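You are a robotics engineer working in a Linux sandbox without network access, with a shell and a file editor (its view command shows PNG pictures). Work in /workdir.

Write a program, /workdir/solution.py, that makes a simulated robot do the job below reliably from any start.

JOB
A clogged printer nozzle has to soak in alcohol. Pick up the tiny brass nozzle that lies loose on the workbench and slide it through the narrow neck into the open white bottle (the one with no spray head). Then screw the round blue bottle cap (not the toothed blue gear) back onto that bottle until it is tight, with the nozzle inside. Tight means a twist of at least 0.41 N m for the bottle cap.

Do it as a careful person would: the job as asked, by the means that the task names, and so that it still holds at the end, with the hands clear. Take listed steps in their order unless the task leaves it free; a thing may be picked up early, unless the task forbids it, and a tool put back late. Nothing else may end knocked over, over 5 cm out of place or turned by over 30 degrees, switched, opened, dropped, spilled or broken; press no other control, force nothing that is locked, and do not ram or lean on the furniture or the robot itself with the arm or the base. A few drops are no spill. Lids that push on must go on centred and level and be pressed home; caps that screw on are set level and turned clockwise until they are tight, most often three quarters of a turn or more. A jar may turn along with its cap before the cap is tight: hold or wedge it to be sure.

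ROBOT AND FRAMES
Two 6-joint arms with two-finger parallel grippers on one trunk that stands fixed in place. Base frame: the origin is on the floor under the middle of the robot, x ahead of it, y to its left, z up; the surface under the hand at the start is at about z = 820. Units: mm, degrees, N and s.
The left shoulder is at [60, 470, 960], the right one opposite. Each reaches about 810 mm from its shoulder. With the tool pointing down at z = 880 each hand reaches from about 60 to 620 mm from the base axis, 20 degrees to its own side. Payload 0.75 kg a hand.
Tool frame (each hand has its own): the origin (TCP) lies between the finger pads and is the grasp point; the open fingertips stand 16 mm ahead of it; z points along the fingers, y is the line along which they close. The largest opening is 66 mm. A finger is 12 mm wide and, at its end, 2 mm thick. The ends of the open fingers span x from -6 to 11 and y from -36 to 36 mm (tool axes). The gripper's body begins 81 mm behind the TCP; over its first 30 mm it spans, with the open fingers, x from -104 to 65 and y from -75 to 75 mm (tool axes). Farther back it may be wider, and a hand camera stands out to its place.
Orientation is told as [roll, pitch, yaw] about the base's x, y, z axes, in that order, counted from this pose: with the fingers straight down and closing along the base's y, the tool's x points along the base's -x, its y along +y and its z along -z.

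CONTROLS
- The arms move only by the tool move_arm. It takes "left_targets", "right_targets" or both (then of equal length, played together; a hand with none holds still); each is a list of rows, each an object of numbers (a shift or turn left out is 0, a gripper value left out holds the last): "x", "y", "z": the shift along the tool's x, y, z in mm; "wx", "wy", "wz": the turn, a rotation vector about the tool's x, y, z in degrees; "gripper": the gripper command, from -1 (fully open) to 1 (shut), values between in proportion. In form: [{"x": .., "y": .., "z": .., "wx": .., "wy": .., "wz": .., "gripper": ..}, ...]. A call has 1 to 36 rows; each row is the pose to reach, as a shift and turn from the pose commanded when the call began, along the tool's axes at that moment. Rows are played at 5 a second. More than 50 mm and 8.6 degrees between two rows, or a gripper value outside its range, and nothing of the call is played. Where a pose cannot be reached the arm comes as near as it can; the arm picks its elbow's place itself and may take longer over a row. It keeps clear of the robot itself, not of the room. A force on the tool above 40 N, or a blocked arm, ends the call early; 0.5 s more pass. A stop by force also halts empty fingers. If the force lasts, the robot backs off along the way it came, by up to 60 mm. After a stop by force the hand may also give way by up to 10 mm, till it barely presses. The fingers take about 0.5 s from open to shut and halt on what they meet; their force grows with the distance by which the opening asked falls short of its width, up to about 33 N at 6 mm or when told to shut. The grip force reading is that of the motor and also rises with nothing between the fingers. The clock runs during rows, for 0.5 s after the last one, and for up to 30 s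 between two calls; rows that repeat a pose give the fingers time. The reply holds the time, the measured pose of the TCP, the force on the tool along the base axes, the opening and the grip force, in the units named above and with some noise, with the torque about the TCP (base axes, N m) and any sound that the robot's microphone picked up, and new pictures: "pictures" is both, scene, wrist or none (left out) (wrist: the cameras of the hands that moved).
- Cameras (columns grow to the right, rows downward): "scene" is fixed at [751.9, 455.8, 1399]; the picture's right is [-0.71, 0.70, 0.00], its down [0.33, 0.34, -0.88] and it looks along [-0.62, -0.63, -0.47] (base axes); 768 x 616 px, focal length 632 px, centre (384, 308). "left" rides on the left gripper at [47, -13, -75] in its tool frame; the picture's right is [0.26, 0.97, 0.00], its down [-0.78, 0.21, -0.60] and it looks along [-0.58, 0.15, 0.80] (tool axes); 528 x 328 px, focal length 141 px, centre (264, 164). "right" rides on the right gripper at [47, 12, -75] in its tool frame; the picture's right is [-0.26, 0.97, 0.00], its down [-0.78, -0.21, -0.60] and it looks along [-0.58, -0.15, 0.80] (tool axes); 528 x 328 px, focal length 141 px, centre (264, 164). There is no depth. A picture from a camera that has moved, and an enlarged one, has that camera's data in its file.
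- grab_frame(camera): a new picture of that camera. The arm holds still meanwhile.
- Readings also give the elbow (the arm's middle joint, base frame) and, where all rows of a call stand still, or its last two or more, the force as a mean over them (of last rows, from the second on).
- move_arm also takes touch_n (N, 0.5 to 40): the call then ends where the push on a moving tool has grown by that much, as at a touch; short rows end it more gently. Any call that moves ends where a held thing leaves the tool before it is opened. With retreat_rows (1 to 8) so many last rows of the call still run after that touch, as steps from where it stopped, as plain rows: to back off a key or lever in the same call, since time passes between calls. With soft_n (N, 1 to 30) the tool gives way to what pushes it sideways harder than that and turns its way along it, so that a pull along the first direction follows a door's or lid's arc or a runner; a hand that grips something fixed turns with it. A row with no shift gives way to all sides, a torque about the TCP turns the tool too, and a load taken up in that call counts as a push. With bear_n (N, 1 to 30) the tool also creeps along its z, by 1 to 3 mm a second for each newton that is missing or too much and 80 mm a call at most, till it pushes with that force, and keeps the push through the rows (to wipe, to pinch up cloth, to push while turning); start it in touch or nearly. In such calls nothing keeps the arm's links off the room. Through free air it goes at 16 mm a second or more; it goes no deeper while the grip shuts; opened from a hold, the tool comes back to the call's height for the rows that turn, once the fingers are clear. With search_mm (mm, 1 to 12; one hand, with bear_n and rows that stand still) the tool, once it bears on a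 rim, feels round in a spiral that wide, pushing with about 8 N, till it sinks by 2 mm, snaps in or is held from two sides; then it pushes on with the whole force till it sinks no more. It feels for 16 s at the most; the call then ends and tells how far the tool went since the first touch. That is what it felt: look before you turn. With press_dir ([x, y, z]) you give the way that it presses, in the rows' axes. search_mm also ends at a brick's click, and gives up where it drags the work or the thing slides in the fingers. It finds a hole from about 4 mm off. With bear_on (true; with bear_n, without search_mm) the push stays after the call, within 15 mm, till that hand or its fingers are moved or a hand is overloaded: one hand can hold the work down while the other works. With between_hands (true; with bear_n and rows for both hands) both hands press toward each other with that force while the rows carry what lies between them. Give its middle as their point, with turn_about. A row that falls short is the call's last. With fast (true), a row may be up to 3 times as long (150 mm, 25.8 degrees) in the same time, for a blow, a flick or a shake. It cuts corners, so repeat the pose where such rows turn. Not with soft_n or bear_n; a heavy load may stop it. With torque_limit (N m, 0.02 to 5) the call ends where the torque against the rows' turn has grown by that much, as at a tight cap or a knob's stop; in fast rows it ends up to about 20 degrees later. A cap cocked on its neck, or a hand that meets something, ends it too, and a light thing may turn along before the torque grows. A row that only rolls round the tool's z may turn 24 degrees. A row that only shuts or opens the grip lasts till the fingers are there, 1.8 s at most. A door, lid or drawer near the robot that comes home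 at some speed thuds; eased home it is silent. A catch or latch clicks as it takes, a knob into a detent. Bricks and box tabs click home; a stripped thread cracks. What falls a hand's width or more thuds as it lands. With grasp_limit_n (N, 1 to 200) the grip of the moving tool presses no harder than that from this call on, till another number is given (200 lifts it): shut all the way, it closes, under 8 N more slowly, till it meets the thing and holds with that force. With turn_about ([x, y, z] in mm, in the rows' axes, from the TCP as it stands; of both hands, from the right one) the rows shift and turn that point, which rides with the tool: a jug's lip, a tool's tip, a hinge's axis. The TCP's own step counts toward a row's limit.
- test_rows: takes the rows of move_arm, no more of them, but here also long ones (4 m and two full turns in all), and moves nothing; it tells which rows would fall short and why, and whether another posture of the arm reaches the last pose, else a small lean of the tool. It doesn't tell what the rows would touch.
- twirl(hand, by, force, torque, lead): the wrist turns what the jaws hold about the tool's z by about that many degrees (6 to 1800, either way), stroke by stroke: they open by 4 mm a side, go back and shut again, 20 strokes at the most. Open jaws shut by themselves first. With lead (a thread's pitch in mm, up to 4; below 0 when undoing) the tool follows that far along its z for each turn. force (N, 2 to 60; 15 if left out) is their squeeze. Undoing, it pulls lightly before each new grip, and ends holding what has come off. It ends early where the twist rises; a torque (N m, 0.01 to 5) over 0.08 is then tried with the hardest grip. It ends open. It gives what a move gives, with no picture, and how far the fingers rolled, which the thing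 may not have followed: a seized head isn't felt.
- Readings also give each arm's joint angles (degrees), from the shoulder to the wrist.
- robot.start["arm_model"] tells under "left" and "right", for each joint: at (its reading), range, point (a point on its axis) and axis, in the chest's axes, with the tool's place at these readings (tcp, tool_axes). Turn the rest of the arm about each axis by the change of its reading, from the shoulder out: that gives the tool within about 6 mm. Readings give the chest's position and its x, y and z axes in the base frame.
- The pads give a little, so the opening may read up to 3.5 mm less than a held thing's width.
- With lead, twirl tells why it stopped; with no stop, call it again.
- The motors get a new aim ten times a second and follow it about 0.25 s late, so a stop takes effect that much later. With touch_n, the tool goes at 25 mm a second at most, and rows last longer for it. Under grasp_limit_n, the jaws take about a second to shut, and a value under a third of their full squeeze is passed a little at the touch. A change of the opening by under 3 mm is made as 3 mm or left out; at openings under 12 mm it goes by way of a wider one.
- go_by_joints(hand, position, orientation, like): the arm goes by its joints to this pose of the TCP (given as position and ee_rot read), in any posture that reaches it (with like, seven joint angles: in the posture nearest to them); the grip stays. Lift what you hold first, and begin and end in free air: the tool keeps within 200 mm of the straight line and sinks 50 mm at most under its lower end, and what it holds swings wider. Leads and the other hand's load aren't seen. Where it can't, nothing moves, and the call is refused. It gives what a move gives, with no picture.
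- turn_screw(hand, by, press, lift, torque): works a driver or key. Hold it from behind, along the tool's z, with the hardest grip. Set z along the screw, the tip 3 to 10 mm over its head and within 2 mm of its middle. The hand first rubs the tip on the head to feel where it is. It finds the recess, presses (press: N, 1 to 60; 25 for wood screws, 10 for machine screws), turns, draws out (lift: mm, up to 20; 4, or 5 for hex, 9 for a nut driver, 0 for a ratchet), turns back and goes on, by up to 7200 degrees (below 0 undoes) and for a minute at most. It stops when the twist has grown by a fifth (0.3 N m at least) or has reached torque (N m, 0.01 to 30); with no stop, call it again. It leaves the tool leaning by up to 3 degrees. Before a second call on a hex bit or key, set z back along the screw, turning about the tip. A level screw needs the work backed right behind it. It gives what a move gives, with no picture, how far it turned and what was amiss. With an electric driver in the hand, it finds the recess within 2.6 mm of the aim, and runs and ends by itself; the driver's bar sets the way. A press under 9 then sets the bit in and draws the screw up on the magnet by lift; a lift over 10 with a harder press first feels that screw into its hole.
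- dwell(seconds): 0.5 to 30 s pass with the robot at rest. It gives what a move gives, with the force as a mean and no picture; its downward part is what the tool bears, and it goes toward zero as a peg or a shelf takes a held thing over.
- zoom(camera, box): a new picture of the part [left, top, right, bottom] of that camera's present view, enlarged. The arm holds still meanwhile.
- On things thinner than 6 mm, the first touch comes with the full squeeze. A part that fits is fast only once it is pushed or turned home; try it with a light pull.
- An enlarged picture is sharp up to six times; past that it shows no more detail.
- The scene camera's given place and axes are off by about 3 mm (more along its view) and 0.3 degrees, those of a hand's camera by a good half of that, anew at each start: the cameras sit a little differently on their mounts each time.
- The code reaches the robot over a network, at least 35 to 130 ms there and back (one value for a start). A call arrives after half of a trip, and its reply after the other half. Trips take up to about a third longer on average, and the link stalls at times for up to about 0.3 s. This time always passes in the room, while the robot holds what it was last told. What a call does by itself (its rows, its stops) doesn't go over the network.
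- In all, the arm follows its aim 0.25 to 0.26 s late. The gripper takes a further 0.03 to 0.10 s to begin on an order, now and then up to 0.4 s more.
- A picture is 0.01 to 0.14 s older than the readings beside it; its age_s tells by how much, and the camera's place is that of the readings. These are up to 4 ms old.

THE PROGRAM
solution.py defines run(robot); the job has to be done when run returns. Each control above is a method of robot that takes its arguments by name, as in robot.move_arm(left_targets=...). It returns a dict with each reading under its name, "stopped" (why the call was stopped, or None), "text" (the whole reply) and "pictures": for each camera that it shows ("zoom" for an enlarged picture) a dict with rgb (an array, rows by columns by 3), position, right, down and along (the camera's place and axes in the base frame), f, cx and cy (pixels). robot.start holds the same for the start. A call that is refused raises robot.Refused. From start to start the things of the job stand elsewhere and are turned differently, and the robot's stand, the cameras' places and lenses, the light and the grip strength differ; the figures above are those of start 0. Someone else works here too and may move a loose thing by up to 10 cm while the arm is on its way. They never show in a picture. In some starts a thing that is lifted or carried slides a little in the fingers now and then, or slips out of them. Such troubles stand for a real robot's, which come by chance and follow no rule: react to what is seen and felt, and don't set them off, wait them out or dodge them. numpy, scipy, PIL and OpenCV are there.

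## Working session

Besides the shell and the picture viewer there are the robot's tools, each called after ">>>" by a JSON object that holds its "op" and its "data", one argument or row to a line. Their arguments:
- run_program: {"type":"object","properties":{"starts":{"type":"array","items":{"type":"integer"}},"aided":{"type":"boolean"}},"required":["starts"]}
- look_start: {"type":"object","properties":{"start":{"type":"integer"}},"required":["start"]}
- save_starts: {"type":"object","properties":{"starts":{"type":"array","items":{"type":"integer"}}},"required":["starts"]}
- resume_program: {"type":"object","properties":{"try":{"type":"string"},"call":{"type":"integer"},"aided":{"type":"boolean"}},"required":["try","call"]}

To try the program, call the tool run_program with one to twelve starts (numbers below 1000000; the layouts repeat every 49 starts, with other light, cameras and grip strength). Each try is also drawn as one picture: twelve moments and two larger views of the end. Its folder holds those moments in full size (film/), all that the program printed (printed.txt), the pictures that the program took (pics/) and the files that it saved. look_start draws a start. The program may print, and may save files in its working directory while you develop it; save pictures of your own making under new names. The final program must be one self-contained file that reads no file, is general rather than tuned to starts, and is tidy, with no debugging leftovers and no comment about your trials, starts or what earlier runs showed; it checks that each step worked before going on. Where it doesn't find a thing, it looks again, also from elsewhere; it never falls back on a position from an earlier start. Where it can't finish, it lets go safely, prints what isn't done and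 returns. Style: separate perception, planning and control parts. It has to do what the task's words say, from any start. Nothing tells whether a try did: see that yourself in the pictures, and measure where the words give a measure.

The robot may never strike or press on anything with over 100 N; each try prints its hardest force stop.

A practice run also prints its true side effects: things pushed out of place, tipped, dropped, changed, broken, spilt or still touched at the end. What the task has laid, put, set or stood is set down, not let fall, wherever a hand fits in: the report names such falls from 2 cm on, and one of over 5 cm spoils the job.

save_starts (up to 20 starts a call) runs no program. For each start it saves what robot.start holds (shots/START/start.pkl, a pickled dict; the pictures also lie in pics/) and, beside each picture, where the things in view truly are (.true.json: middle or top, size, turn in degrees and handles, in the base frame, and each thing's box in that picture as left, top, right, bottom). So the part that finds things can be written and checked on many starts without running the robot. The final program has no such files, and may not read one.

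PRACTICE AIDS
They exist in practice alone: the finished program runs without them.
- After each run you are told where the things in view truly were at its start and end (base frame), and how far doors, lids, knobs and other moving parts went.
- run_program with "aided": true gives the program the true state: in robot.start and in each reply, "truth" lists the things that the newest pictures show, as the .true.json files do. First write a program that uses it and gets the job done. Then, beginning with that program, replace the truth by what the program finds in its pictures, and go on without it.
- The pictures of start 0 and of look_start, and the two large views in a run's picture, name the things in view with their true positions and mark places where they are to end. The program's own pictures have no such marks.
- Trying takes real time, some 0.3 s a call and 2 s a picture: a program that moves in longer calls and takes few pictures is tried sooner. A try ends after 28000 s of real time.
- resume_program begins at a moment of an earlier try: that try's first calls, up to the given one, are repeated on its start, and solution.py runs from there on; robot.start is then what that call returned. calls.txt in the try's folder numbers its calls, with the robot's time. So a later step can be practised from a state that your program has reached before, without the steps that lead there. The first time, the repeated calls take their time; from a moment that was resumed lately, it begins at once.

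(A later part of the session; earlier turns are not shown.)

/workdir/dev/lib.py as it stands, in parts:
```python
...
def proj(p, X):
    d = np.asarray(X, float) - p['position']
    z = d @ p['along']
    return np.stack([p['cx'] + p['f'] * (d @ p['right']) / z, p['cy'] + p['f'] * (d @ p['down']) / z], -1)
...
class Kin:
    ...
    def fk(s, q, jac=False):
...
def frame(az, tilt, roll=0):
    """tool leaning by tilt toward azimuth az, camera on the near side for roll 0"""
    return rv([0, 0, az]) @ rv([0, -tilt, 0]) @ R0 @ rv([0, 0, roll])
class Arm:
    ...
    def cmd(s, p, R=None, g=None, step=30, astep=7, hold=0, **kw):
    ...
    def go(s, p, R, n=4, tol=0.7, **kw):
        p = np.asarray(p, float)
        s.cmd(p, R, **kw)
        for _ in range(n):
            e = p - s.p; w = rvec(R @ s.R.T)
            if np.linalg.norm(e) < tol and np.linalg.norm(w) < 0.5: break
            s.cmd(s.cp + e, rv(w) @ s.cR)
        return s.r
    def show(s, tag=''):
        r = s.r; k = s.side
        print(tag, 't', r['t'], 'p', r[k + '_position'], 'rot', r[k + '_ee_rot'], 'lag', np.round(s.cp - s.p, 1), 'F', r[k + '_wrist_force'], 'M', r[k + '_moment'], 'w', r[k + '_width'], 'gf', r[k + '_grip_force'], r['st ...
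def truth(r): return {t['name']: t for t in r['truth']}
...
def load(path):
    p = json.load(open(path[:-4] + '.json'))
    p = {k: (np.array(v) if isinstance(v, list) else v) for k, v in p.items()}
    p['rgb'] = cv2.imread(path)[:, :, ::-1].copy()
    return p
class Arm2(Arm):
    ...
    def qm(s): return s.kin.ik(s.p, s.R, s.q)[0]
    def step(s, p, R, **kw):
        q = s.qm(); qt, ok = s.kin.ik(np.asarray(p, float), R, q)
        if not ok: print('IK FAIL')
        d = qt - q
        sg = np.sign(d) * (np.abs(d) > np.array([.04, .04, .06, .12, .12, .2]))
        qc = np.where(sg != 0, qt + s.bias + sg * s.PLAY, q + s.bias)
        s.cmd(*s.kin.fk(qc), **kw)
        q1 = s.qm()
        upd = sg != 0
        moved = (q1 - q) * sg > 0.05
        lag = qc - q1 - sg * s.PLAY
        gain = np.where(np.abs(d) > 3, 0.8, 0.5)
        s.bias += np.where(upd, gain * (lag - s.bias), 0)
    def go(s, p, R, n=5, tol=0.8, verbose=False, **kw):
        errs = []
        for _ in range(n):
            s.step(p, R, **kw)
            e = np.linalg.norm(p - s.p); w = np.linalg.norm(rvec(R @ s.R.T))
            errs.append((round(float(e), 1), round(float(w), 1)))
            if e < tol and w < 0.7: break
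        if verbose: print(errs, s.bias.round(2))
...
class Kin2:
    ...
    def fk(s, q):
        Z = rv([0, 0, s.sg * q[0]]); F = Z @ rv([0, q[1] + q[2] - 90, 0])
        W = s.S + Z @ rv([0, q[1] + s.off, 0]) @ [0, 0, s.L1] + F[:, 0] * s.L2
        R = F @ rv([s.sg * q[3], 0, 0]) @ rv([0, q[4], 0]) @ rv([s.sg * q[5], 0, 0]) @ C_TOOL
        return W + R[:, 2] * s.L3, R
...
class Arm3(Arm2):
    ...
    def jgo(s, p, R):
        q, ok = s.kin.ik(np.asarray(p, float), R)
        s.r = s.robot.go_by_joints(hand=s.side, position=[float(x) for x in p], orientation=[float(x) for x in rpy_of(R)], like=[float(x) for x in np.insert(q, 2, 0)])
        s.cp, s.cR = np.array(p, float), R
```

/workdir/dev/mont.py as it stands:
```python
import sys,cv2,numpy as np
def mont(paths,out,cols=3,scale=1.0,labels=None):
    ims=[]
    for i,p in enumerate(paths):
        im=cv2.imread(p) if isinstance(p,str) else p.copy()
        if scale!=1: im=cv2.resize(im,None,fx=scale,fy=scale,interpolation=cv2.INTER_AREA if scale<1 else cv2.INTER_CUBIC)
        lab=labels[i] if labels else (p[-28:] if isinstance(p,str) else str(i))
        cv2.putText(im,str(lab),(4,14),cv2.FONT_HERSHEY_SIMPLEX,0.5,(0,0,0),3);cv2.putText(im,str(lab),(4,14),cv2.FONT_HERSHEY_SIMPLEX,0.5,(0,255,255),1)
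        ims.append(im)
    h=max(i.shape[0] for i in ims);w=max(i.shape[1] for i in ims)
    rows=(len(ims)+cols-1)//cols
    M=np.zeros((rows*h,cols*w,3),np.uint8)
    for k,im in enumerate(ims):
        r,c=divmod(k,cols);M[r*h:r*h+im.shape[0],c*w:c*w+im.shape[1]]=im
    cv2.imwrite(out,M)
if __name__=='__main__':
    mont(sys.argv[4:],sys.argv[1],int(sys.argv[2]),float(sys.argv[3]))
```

View /workdir/dev/m1.png

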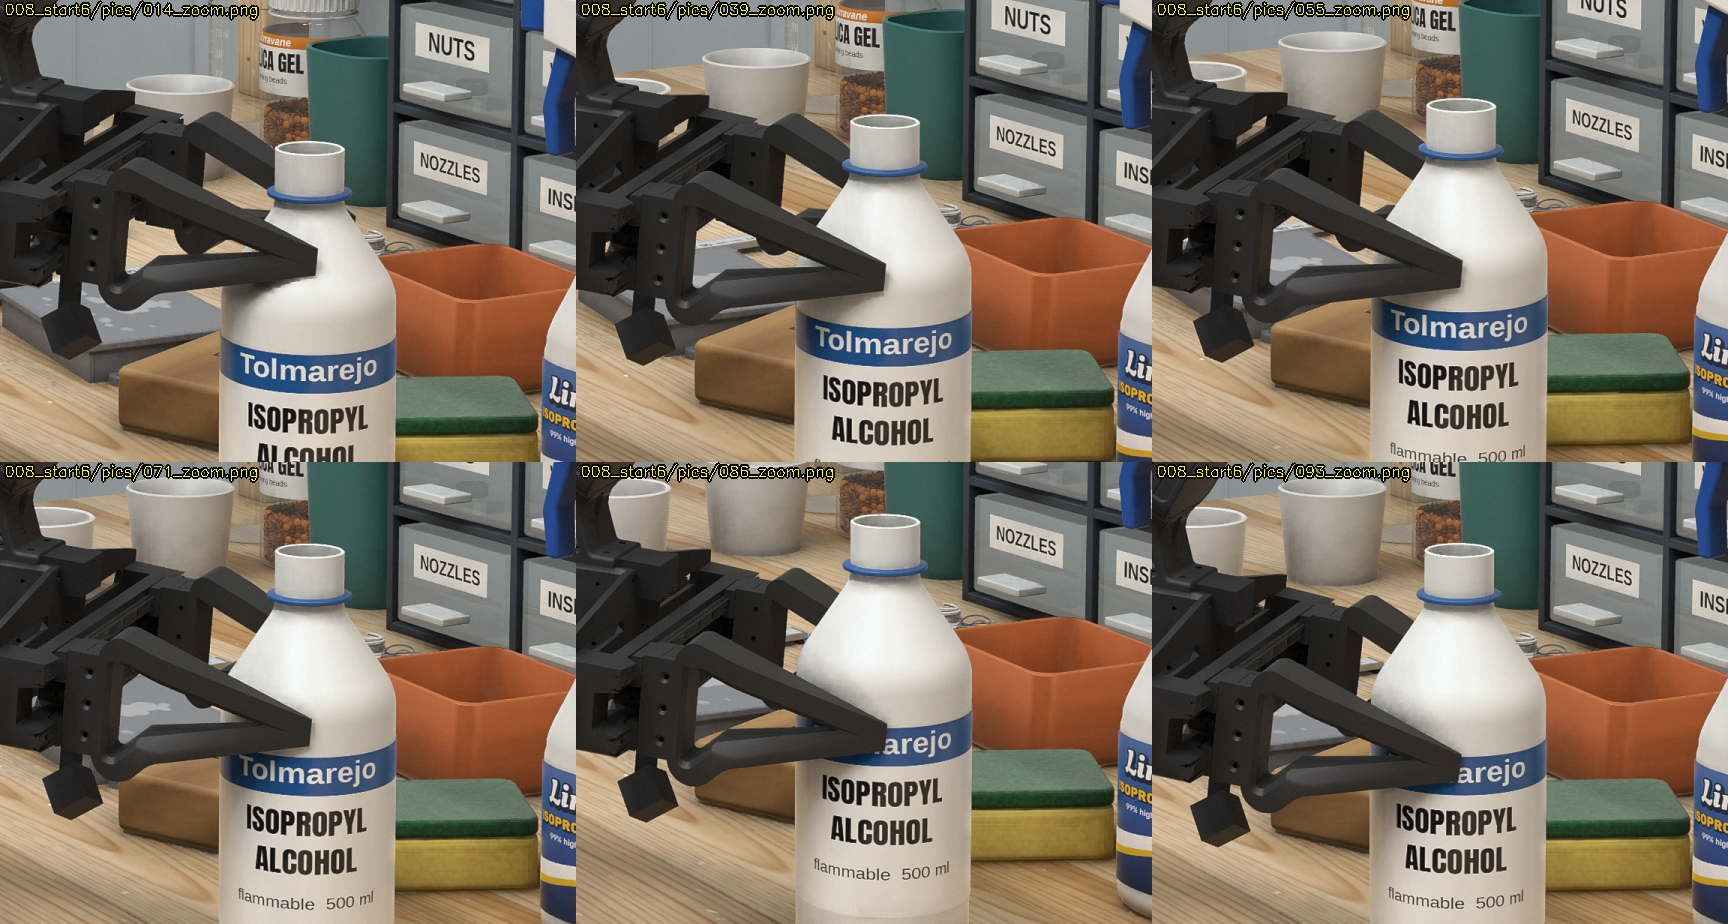

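```bash
cd /workdir; python3 - <<'E'
s=open('dev/lib.py').read()
s=s.replace("def step(s, p, R, **kw):","def step(s, p, R, learn=True, **kw):").replace("s.bias += np.where(upd, gain * (lag - s.bias), 0)","if learn: s.bias += np.where(upd, gain * (lag - s.bias), 0)")
s+='''
def relax(a):
    a.cmd(*a.kin.fk(a.qm() + a.bias))
'''
open('dev/lib.py','w').write(s)
E
cat > solution.py <<'E'
import sys; sys.path.insert(0, '/workdir/dev')
from lib import *
def run(robot):
    log = []
    T = truth(robot.start)
    b = np.array(T['alcohol bottle']['centre']); c = np.array(T['bottle cap']['centre'])
    L = Arm3(robot, 'left', log); A = Arm3(robot, 'right', log)
    sc = robot.start['pictures']['scene']
    def azim(side, X): return np.degrees(np.arctan2(X[1] - (470 if side == 'left' else -470), X[0] - 60))
    def scene(X, half=70):
        u = proj(sc, X)
        T = truth(robot.zoom(camera='scene', box=[int(u[0] - half * 1.25), int(u[1] - half), int(u[0] + half * 1.25), int(u[1] + half)]))
        print('   ', [(k[-6:], t['centre'], t['tilt'], t['yaw']) for k, t in T.items() if k in ('alcohol bottle', 'bottle cap')])
        return T
    def wz(a, half=60):
        robot.zoom(camera=a.side, box=[int(264 - half * 1.6), 140 - half, int(264 + half * 1.6), 140 + half])
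    G = frame(azim('right', c), 0)
    A.go(c + [0, 0, 60], G); A.go(c + [0, 0, 11], G, step=10); wz(A)
    A.cmd(A.cp, g=1, hold=3); A.show('cap'); scene(c); wz(A)
    A.go(c + [0, 0, 60], G, n=1); A.go(np.array([330, -250, 1030]), G, n=2); A.show('up'); wz(A)
    F = frame(azim('left', b), 85)
    g = np.array([b[0], b[1], 958]) - 3.8 * F[:, 1] - 3 * F[:, 2]
    L.jgo(g - F[:, 2] * 100 + [0, 0, 100], F)
    L.go(g + [0, 0, 40], F); L.go(g + [0, 0, 5], F)
    g[2] = 820 + 117
    L.go(g, F, n=2, step=5, learn=False); L.show('on'); scene(g)
    L.cmd(L.cp, g=1, hold=3); L.show('shut'); scene(g)
    L.go(g + [0, 0, 8], F, n=2, step=3); L.show('lift'); scene(g)
    g2 = np.array([400, -90, g[2]])
    L.go(g2 + [0, 0, 8], F, n=1, step=8); L.show('carried'); scene(g2)
    L.go(g2 - [0, 0, 1], F, n=2, step=3, learn=False); relax(L); L.show('down'); T = scene(g2)
    m = np.array(T['alcohol bottle']['centre']); m[2] = 998
    G = frame(azim('right', m), 0)
    A.go(m + [0, 0, 50], G); A.show('over'); wz(A)
    for gap in (15, 5, 3):
        T = scene(m, 50); cc = np.array(T['bottle cap']['centre'])
        A.go(A.p + m + [0, 0, 8 + gap] - cc, G, step=8); A.show(f'gap{gap}')
    wz(A); T = scene(m, 50); wz(L, 100)
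    for k in range(4):
        A.step(A.p - [0, 0, 4], G, learn=False, step=3); A.show('down'); T = scene(m, 50)
    wz(A)
    for k in range(3):
        r = robot.twirl(hand='right', by=180, force=15, torque=0.5, lead=3); A.r = r; A.show('twirl')
        print([l for l in r['text'].split('\n') if not l.startswith(('left_', 'right_', 'chest', 't:'))]); T = scene(m, 50); L.r = r; L.show('  L')
    wz(A)
E
```

```text
(no output)
```

>>> {"op": "run_program", "data": {
  "starts": [6],
  "aided": true
}}

```text
start 6: the program crashed; ended at 13 s after 13 calls; force stops 0; side effects: ipa/cap is still touched; picture: runs/009_start6/film.png
truly, at the start (base frame, mm): brass nozzle middle [384.0, 169.0, 830.0], turned 12.0 degrees; alcohol bottle middle [444.0, -29.0, 909.0], turned -34.0 degrees; lamp head middle [544.0, -660.0, 977.0], turned to -0.0 degrees (shut 0.0, open 60.0); test cube middle [380.0, 241.0, 830.0], turned -90.0 degrees; spray bottle trigger middle [593.0, 0.0, 1000.0], turned to -0.0 degrees (shut 0.0, open 20.0); bottle cap middle [360.0, -170.0, 828.0], turned -90.0 degrees
truly, at the end (base frame, mm): alcohol bottle middle [444.0, -29.0, 909.0], turned -34.0 degrees; bottle cap middle [359.0, -169.0, 829.0], turned -90.0 degrees; alcohol spray bottle middle [600.0, -30.0, 932.0], turned -76.0 degrees; dryer plug middle [658.0, -195.0, 867.0], turned -90.0 degrees; printer plug middle [658.0, -310.0, 867.0], turned -90.0 degrees; spray bottle trigger middle [593.0, 0.0, 1000.0], turned to -0.0 degrees (shut 0.0, open 20.0); sponge middle [585.0, 85.0, 836.0]; test cube middle [380.0, 241.0, 830.0], turned -90.0 degrees; sanding block middle [560.0, 195.0, 835.0], turned 22.0 degrees
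truly, parts that move: lamp head turns from 0 (shut) to 60 (open) degrees: -0 at the start, -0 to -0 on the way, -0 at the end; spray bottle trigger turns from 0 (shut) to 20 (open) degrees: -0 at the start, -0 to -0 on the way, -0 at the end
cap t 13.4 p [359.5, -169.4, 840.1] rot [0.2, 0.3, 45.6] lag [ 2.2  6.4 15.4] F [3.9, 4.1, -0.1] M [-0.28, 0.13, 0.02] w 30.4 gf 32.6 
Traceback (most recent call last):
  File "solution.py", line 19, in run
    A.cmd(A.cp, g=1, hold=3); A.show('cap'); scene(c); wz(A)
                                             ~~~~~^^^
  File "solution.py", line 12, in scene
    T = truth(robot.zoom(camera='scene', box=[int(u[0] - half * 1.25), int(u[1] - half), int(u[0] + half * 1.25), int(u[1] + half)]))
              ~~~~~~~~~~^^^^^^^^^^^^^^^^^^^^^^^^^^^^^^^^^^^^^^^^^^^^^^^^^^^^^^^^^^^^^^^^^^^^^^^^^^^^^^^^^^^^^^^^^^^^^^^^^^^^^^^^^^^^
Refused: 637 is not a number from 0 to 616
```

```bash
cd /workdir; sed -i 's/u = proj(sc, X)$/u = np.clip(proj(sc, X), [half * 1.25, half], [768 - half * 1.25, 616 - half])/' solution.py
```

```text
(no output)
```

>>> {"op": "run_program", "data": {
  "starts": [6],
  "aided": true
}}

```text
start 6: the program ran to its end; ended at 84 s after 70 calls; force stops 0; side effects: ipa/cap on the floor; ipa was pushed out of place; ipa is still touched; picture: runs/010_start6/film.png
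truly, at the start (base frame, mm): brass nozzle middle [384.0, 169.0, 830.0], turned 12.0 degrees; alcohol bottle middle [444.0, -29.0, 909.0], turned -34.0 degrees; lamp head middle [544.0, -660.0, 977.0], turned to -0.0 degrees (shut 0.0, open 60.0); test cube middle [380.0, 241.0, 830.0], turned -90.0 degrees; spray bottle trigger middle [593.0, 0.0, 1000.0], turned to -0.0 degrees (shut 0.0, open 20.0); bottle cap middle [360.0, -170.0, 828.0], turned -90.0 degrees
truly, at the end (base frame, mm): alcohol bottle middle [402.0, -82.0, 912.0], turned -31.0 degrees; alcohol spray bottle middle [600.0, -30.0, 932.0], turned -76.0 degrees; spray bottle trigger middle [593.0, 0.0, 1000.0], turned to -0.0 degrees (shut 0.0, open 20.0); sponge middle [585.0, 85.0, 836.0]; dryer plug middle [658.0, -195.0, 867.0], turned -90.0 degrees; sanding block middle [560.0, 195.0, 835.0], turned 22.0 degrees; printer plug middle [658.0, -310.0, 867.0], turned -90.0 degrees; test cube middle [380.0, 241.0, 830.0], turned -90.0 degrees; failed print middle [760.0, 85.0, 830.0], turned -75.0 degrees; failed print middle [800.0, -80.0, 1110.0], turned 66.0 degrees; scrap tub middle [705.0, 195.0, 845.0], turned -95.0 degrees; lamp plug middle [658.0, -425.0, 867.0], turned -90.0 degrees
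truly, parts that move: lamp head turns from 0 (shut) to 60 (open) degrees: -0 at the start, -0 to -0 on the way, -0 at the end; spray bottle trigger turns from 0 (shut) to 20 (open) degrees: -0 at the start, -0 to -0 on the way, -0 at the end
  [('bottle', [405.0, -91.0, 910.0], 1, -34.0), ('le cap', [405.0, -91.0, 1009.0], 1, -89.0)]
down t 50.1 p [404.3, -91.7, 1017.4] rot [-0.1, -0.3, 47.6] lag [-2.1 -2.1 18.5] F [18.3, 21.5, 8.1] M [-0.29, 0.19, -0.04] w 30.1 gf 33.3 
    [('bottle', [405.0, -91.0, 910.0], 1, -34.0), ('le cap', [405.0, -91.0, 1007.0], 1, -88.0)]
down t 52.2 p [404.2, -91.8, 1016.9] rot [-0.2, -0.6, 47.6] lag [-0.3 -0.1 -0.9] F [4.7, 6.1, 10.1] M [-0.25, 0.1, 0.01] w 30.1 gf 32.7 
    [('bottle', [406.0, -91.0, 909.0], 1, -34.0), ('le cap', [405.0, -91.0, 1006.0], 1, -88.0)]
down t 53.0 p [404.2, -91.8, 1016.9] rot [-0.1, -0.6, 47.6] lag [-0.6 -1.6  0.4] F [7.3, 8.5, 11.3] M [-0.14, 0.06, -0.04] w 30.1 gf 33.1 
    [('bottle', [406.0, -91.0, 909.0], 1, -34.0), ('le cap', [405.0, -91.0, 1006.0], 1, -88.0)]
down t 53.9 p [403.0, -92.6, 1017.0] rot [-0.1, -0.2, 47.6] lag [ 0.1 -0.3  0.2] F [-12.1, -13.1, -4.8] M [0.27, -0.22, -0.01] w 30.1 gf 33.1 
    [('bottle', [405.0, -91.0, 910.0], 1, -34.0), ('le cap', [404.0, -92.0, 1006.0], 1, -88.0)]
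twirl t 79.2 p [397.3, -88.4, 1016.7] rot [-0.2, -0.2, -109.4] lag [ 5.8 -4.5  0.5] F [-10.4, -10.7, -7.5] M [0.13, -0.22, -0.01] w 0.0 gf 1.8 the grip shut on nothing
['heard: thud, thud, thud', 'fingers rolled: 150.0', 'strokes: 2', 'stopped: the grip shut on nothing']
    [('bottle', [402.0, -82.0, 913.0], 22, -31.0)]
  L t 79.2 p [401.7, -88.9, 937.3] rot [-4.3, -85.1, -47.7] lag [-0.3 -3.1 27. ] F [0.0, 0.1, 0.2] M [-0.02, -0.09, -0.01] w 63.2 gf 31.7 the grip shut on nothing
twirl t 81.3 p [397.5, -88.3, 1017.0] rot [-0.2, -0.1, -109.4] lag [ 5.6 -4.6  0.2] F [-6.9, -8.8, -5.5] M [0.15, -0.21, -0.03] w 0.0 gf 1.8 the jaws are shut, and hold nothing
['fingers rolled: 0.0', 'strokes: 0', 'stopped: the jaws are shut, and hold nothing']
    [('bottle', [402.0, -82.0, 912.0], 22, -31.0)]
  L t 81.3 p [401.6, -88.8, 936.9] rot [-4.2, -85.1, -47.8] lag [-0.2 -3.2 27.4] F [0.9, -0.2, -0.8] M [0.01, -0.1, -0.02] w 63.2 gf 31.4 the jaws are shut, and hold nothing
twirl t 83.5 p [397.6, -88.2, 1017.2] rot [-0.2, -0.1, -109.5] lag [ 5.5 -4.7  0. ] F [-7.5, -7.4, -4.3] M [0.09, -0.22, -0.03] w 0.0 gf 1.5 the jaws are shut, and hold nothing
['fingers rolled: 0.0', 'strokes: 0', 'stopped: the jaws are shut, and hold nothing']
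    [('bottle', [402.0, -82.0, 912.0], 22, -31.0)]
  L t 83.5 p [401.2, -88.9, 936.7] rot [-4.2, -85.0, -47.8] lag [ 0.2 -3.1 27.6] F [-0.4, 1.0, -0.1] M [0.01, -0.09, -0.05] w 63.2 gf 31.6 the jaws are shut, and hold nothing
```

```bash
cd /workdir; R=runs/010_start6/pics; head -20 runs/010_start6/printed.txt | cut -c1-170; ls $R/*_zoom.png | cat -n | tr '\n' ' ' | sed 's/runs.010_start6.pics.//g'; python3 dev/mont.py dev/m1.png 3 0.75 $(ls $R/*_zoom.png | sed -n '3p;4p;14p;15p;16p;20p;21p;22p'); tail -12 runs/010_start6/calls.txt
```

```text
cap t 10.8 p [360.6, -169.6, 838.3] rot [-0.1, 0.6, 44.8] lag [-0.6  2.5  0.6] F [-10.7, -9.8, 1.2] M [0.17, -0.27, 0.04] w 30.2 gf 32.9 
    [('bottle', [444.0, -29.0, 909.0], 0, -34.0), ('le cap', [361.0, -169.0, 828.0], 0, -90.0)]
up t 14.8 p [330.8, -249.5, 1032.3] rot [-0.1, 0.0, 44.7] lag [1.7 0.7 0.7] F [-10.6, -7.9, -6.9] M [0.08, -0.32, 0.05] w 30.2 gf 32.5 
on t 27.7 p [439.0, -28.8, 936.5] rot [-1.5, -84.9, -50.9] lag [-1.1 -1.   5. ] F [0.8, -0.1, 5.9] M [0.32, 0.21, -0.08] w 66.0 gf 0.0 
    [('bottle', [444.0, -29.0, 909.0], 0, -34.0), ('le cap', [335.0, -251.0, 1022.0], 1, -91.0)]
shut t 29.3 p [438.9, -28.8, 936.4] rot [-1.0, -84.9, -51.3] lag [-1.  -1.   5.1] F [1.7, 1.1, 4.2] M [0.13, 0.09, -0.1] w 63.5 gf 32.6 
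    [('bottle', [444.0, -29.0, 909.0], 0, -34.0), ('le cap', [335.0, -251.0, 1022.0], 1, -91.0)]
lift t 33.5 p [440.6, -27.3, 938.1] rot [-1.5, -84.3, -50.6] lag [ 2.1 -2.2 42.9] F [0.4, 0.5, -10.8] M [0.37, 0.23, -0.06] w 63.5 gf 32.8 
    [('bottle', [446.0, -27.0, 911.0], 0, -33.0), ('le cap', [335.0, -251.0, 1022.0], 1, -91.0)]
carried t 36.4 p [398.7, -89.6, 943.6] rot [-1.1, -84.8, -51.4] lag [ 0.5 -4.  17.3] F [-7.0, 15.0, 1.2] M [-0.26, -0.28, 0.03] w 63.5 gf 32.9 
    [('bottle', [404.0, -90.0, 916.0], 1, -34.0), ('le cap', [335.0, -251.0, 1022.0], 1, -91.0)]
down t 39.4 p [399.6, -90.4, 937.3] rot [-2.7, -85.2, -49.6] lag [ 1.8 -1.6 27. ] F [1.6, -5.1, -3.5] M [0.08, 0.22, 0.08] w 63.5 gf 32.8 
    [('bottle', [405.0, -91.0, 909.0], 1, -34.0), ('le cap', [335.0, -251.0, 1022.0], 1, -91.0)]
over t 44.3 p [404.7, -91.6, 1048.6] rot [-0.1, 0.1, 47.4] lag [-1.4 -1.7 14.8] F [-7.3, -7.7, -9.0] M [0.28, -0.13, 0.02] w 30.1 gf 33.3 
    [('bottle', [405.0, -91.0, 910.0], 1, -34.0), ('le cap', [406.0, -91.0, 1038.0], 1, -89.0)]
gap15 t 45.5 p [404.0, -92.1, 1031.3] rot [-0.1, 0.0, 47.7] lag [-3.6 -1.  20.5] F [19.5, 21.0, 8.6] M [-0.29, 0.13, -0.06] w 30.1 gf 33.4 
    [('bottle', [405.0, -91.0, 910.0], 1, -34.0), ('le cap', [405.0, -92.0, 1021.0], 1, -88.0)]
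gap5 t 47.3 p [404.1, -91.8, 1021.0] rot [-0.1, 0.1, 47.6] lag [-2.7 -2.7 20.9] F [19.3, 21.0, 6.0] M [-0.04, 0.09, 0.02] w 30.1 gf 32.7 
    [('bottle', [405.0, -91.0, 910.0], 1, -34.0), ('le cap', [405.0, -91.0, 1010.0], 1, -89.0)]
gap3 t 48.9 p [404.1, -91.9, 1019.5] rot [-0.1, 0.0, 47.6] lag [-2.1 -2.  20.7] F [20.0, 22.0, 7.3] M [-0.34, 0.17, -0.03] w 30.1 gf 33.1 
     1	009_zoom.png      2	012_zoom.png      3	013_zoom.png      4	017_zoom.png      5	030_zoom.png      6	032_zoom.png      7	036_zoom.png      8	039_zoom.png      9	043_zoom.png     10	050_zoom.png     11	051_zoom.png     12	053_zoom.png     13	057_zoom.png     14	060_zoom.png     15	061_zoom.png     16	062_zoom.png     17	064_zoom.png     18	066_zoom.png     19	069_zoom.png     20	071_zoom.png     21	072_zoom.png     22	075_zoom.png     23	077_zoom.png     24	079_zoom.png     25	080_zoom.png 59 53.0 s move_arm
60 53.1 s zoom
61 53.9 s move_arm
62 54.0 s zoom
63 54.1 s zoom
64 79.2 s twirl
65 79.2 s zoom
66 81.3 s twirl
67 81.4 s zoom
68 83.5 s twirl
69 83.5 s zoom
70 83.6 s zoom
```

View /workdir/dev/m1.png

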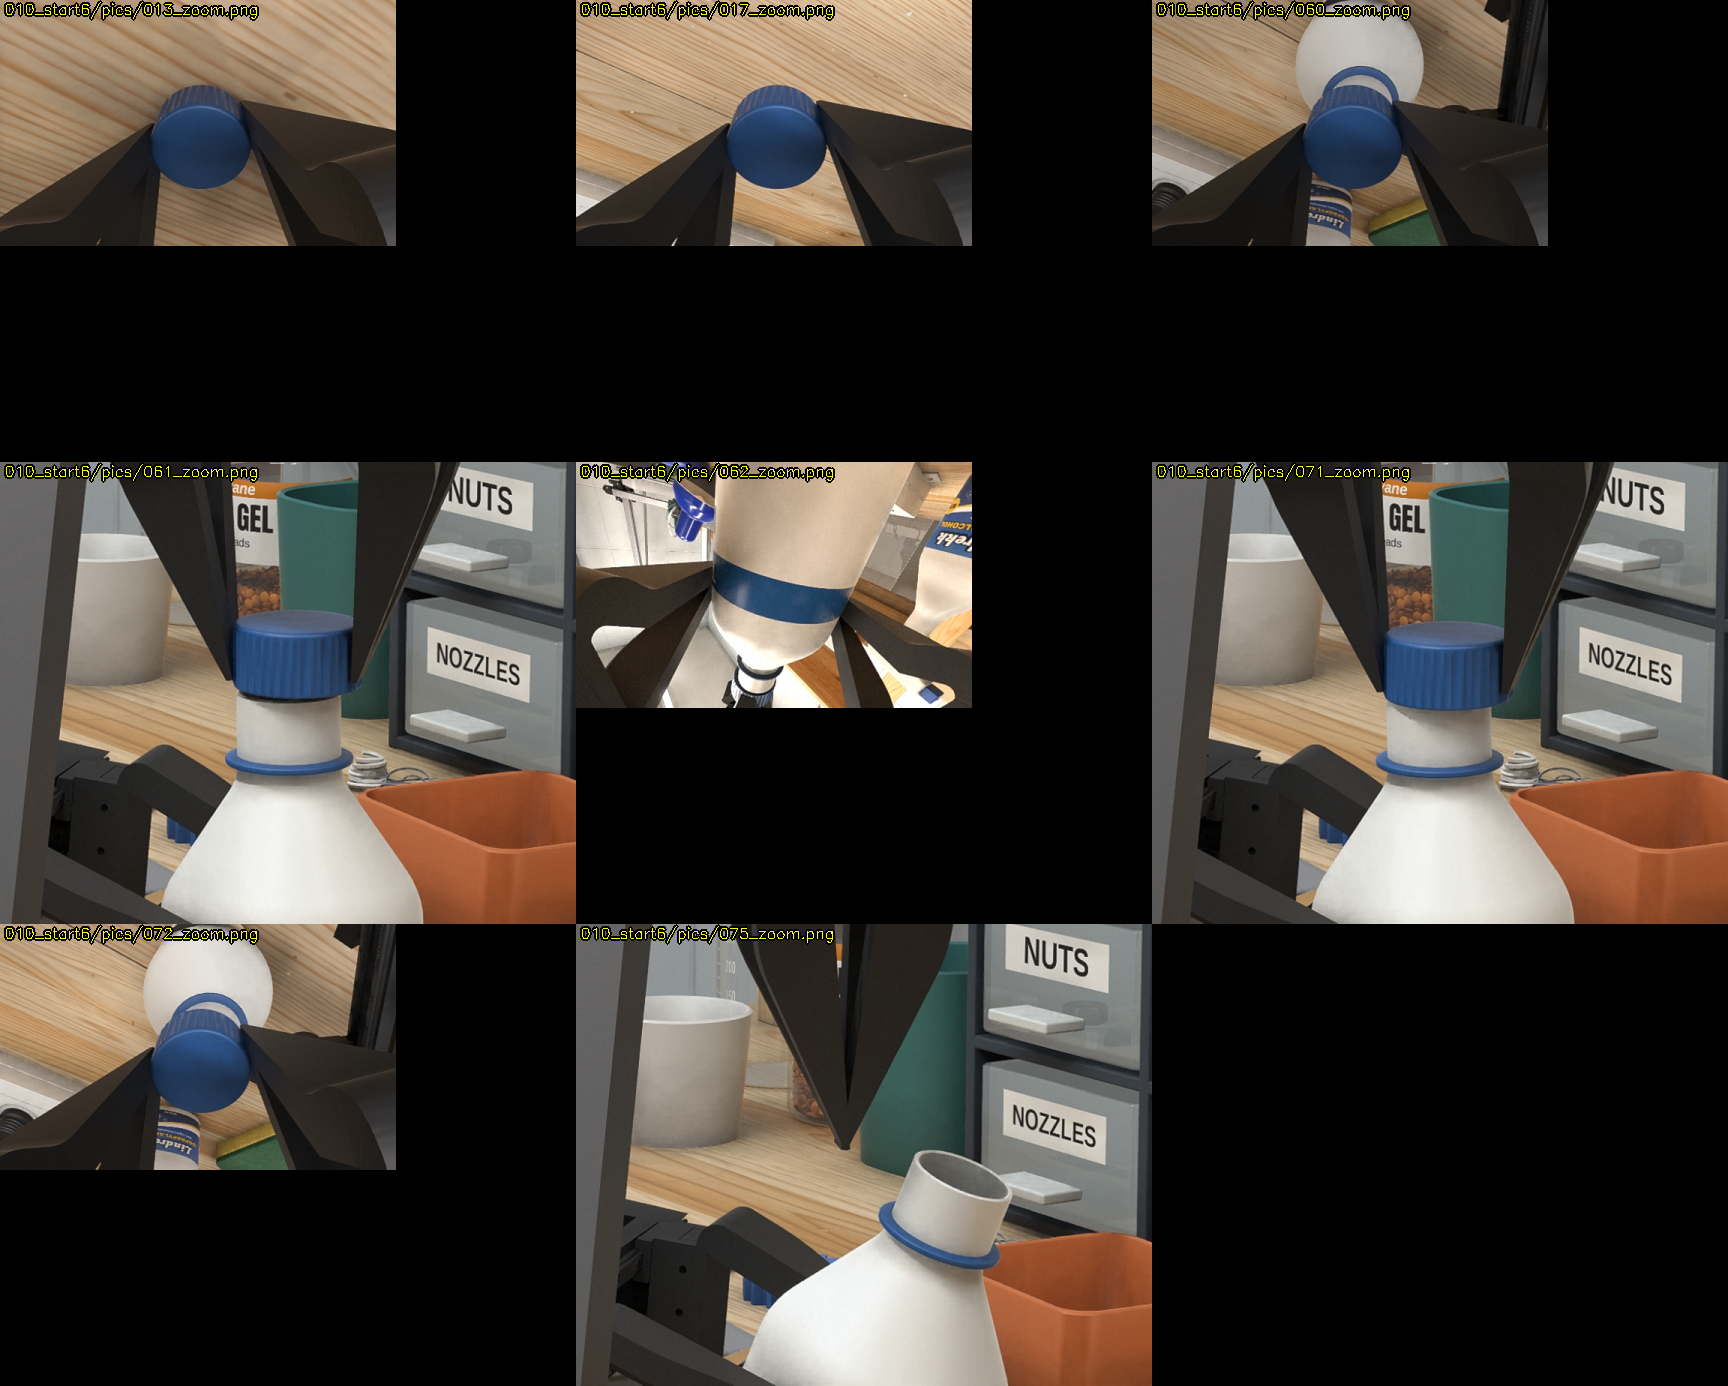

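```bash
cd /workdir; cat > dev/an4.py <<'E'
import sys; sys.path.insert(0,'/workdir/dev')
from lib import *
from mont import mont
np.set_printoptions(precision=2,suppress=True,linewidth=200)
ims=[];labs=[]
for i in range(35):
    s=pickle.load(open(f'shots/{i}/start.pkl','rb'))
    p=s['pictures']['scene']; T={t['name']:t for t in json.load(open(f'shots/{i}/pics/000_scene.true.json'))['things']}
    row=[]
    n=T.get('brass nozzle')
    if n and 'box' in n:
        b=n['box'];cx,cy=(b[0]+b[2])//2,(b[1]+b[3])//2
        im=cv2.copyMakeBorder(p['rgb'],20,20,20,20,cv2.BORDER_REPLICATE)[cy:cy+40,cx:cx+40]
        f=im.astype(float)+8; y=np.log(f[...,1]/f[...,2]); k=np.unravel_index(np.argmax(cv2.blur(y,(2,3))),y.shape)
        row+=['wood',np.median(im.reshape(-1,3),0),'noz',im[k],round(y[k]-np.median(y),2), 'err',(proj(p,n['centre'])-[(b[0]+b[2])/2,(b[1]+b[3])/2]).round(1)]
        ims.append(cv2.resize(im[:,:,::-1],None,fx=4,fy=4,interpolation=cv2.INTER_CUBIC));labs.append(i)
    print(i,'bottle','box' in T.get('alcohol bottle',{}),'cap','box' in T.get('bottle cap',{}),*row)
mont(ims,'dev/m1.png',9,labels=labs)
E
python3 dev/an4.py
```

```text
0 bottle True cap False wood [194. 161. 128.] noz [120  77  28] 0.64 err [0.5 0.8]
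1 bottle True cap True wood [196. 172. 140.] noz [133  90  34] 0.65 err [6.2 5. ]
2 bottle True cap False wood [227. 194. 157.] noz [135 109  48] 0.53 err [-1.3  1.3]
3 bottle True cap True wood [255. 247. 207.] noz [197 146  56] 0.71 err [-4.6  2.7]
4 bottle True cap False wood [231. 218. 178.] noz [118  87  27] 0.83 err [ 4.6 -0.4]
5 bottle True cap False wood [202. 174. 140.] noz [90 66  7] 1.39 err [-1.2  4.8]
6 bottle True cap True wood [198. 170. 135.] noz [34 74 26] 0.66 err [-0.4  0.8]
7 bottle True cap False wood [189. 172. 141.] noz [111  79  31] 0.62 err [6.5 2. ]
8 bottle True cap True wood [202. 172. 125.] noz [145 101  35] 0.63 err [ 5.5 -0.5]
9 bottle True cap True wood [187. 165. 132.] noz [119  79  22] 0.85 err [ 1.6 -0.5]
10 bottle True cap True wood [243. 212. 173.] noz [168 114  37] 0.8 err [0.2 1.8]
11 bottle True cap False wood [245. 221. 185.] noz [163 114  45] 0.67 err [-5.4 -3.2]
12 bottle True cap True wood [243. 212. 171.] noz [118  79  27] 0.71 err [-1.  -5.9]
13 bottle True cap False wood [214. 186. 138.] noz [174 122  40] 0.71 err [-0.8  0.6]
14 bottle True cap True wood [211. 183. 145.] noz [141  98  33] 0.73 err [-1.7 -3.6]
15 bottle True cap True wood [210.  187.  151.5] noz [135  91  32] 0.71 err [ 0.9 -2.5]
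16 bottle True cap True wood [198. 169. 137.] noz [132  88  30] 0.73 err [ 5.4 -3.9]
17 bottle True cap False wood [168.  137.5 109. ] noz [137  91  32] 0.7 err [ 4.4 -1.7]
18 bottle True cap False wood [200. 179. 150.] noz [86 63  9] 1.26 err [2.2 1. ]
19 bottle True cap False wood [242.  203.5 164. ] noz [102  61   1] 1.83 err [1.6 2.7]
20 bottle True cap False wood [203. 176. 135.] noz [89 58 14] 0.84 err [-2.6 -2.8]
21 bottle True cap True wood [250. 223. 183.] noz [181 124  45] 0.72 err [4.6 3.8]
22 bottle True cap False wood [210. 172. 130.] noz [106  64  16] 0.83 err [-6.7 -0.3]
23 bottle True cap True wood [203. 175. 133.] noz [143 117  60] 0.35 err [ 1.6 -7.5]
24 bottle True cap True wood [161. 142. 111.] noz [130  89  25] 0.85 err [-4.  -3.3]
25 bottle True cap False wood [215. 190. 156.] noz [147 103  38] 0.7 err [-0.1 -1.6]
26 bottle True cap True wood [203. 186. 164.] noz [124  96  40] 0.66 err [ 0.4 -1.1]
27 bottle True cap False wood [225. 201. 164.] noz [115  77  24] 0.78 err [-2.2 -2.1]
28 bottle True cap True wood [196.  168.5 129. ] noz [160 110  39] 0.67 err [ 8.3 -5.2]
29 bottle True cap True wood [174. 146. 106.] noz [133  91  30] 0.67 err [-2.5 -1.4]
30 bottle True cap False wood [207. 177. 138.] noz [141  95  33] 0.69 err [-5.1 -3.6]
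31 bottle True cap True wood [202. 176. 142.] noz [117  84  21] 0.96 err [-2.2  4.3]
32 bottle True cap True wood [159. 146. 119.] noz [62 43  6] 1.1 err [2.8 1.6]
33 bottle True cap False wood [186. 161. 126.] noz [113  75  25] 0.7 err [ 0.6 -2.4]
34 bottle True cap True wood [220. 198. 165.] noz [156 111  39] 0.76 err [-5.7 -1.4]
```

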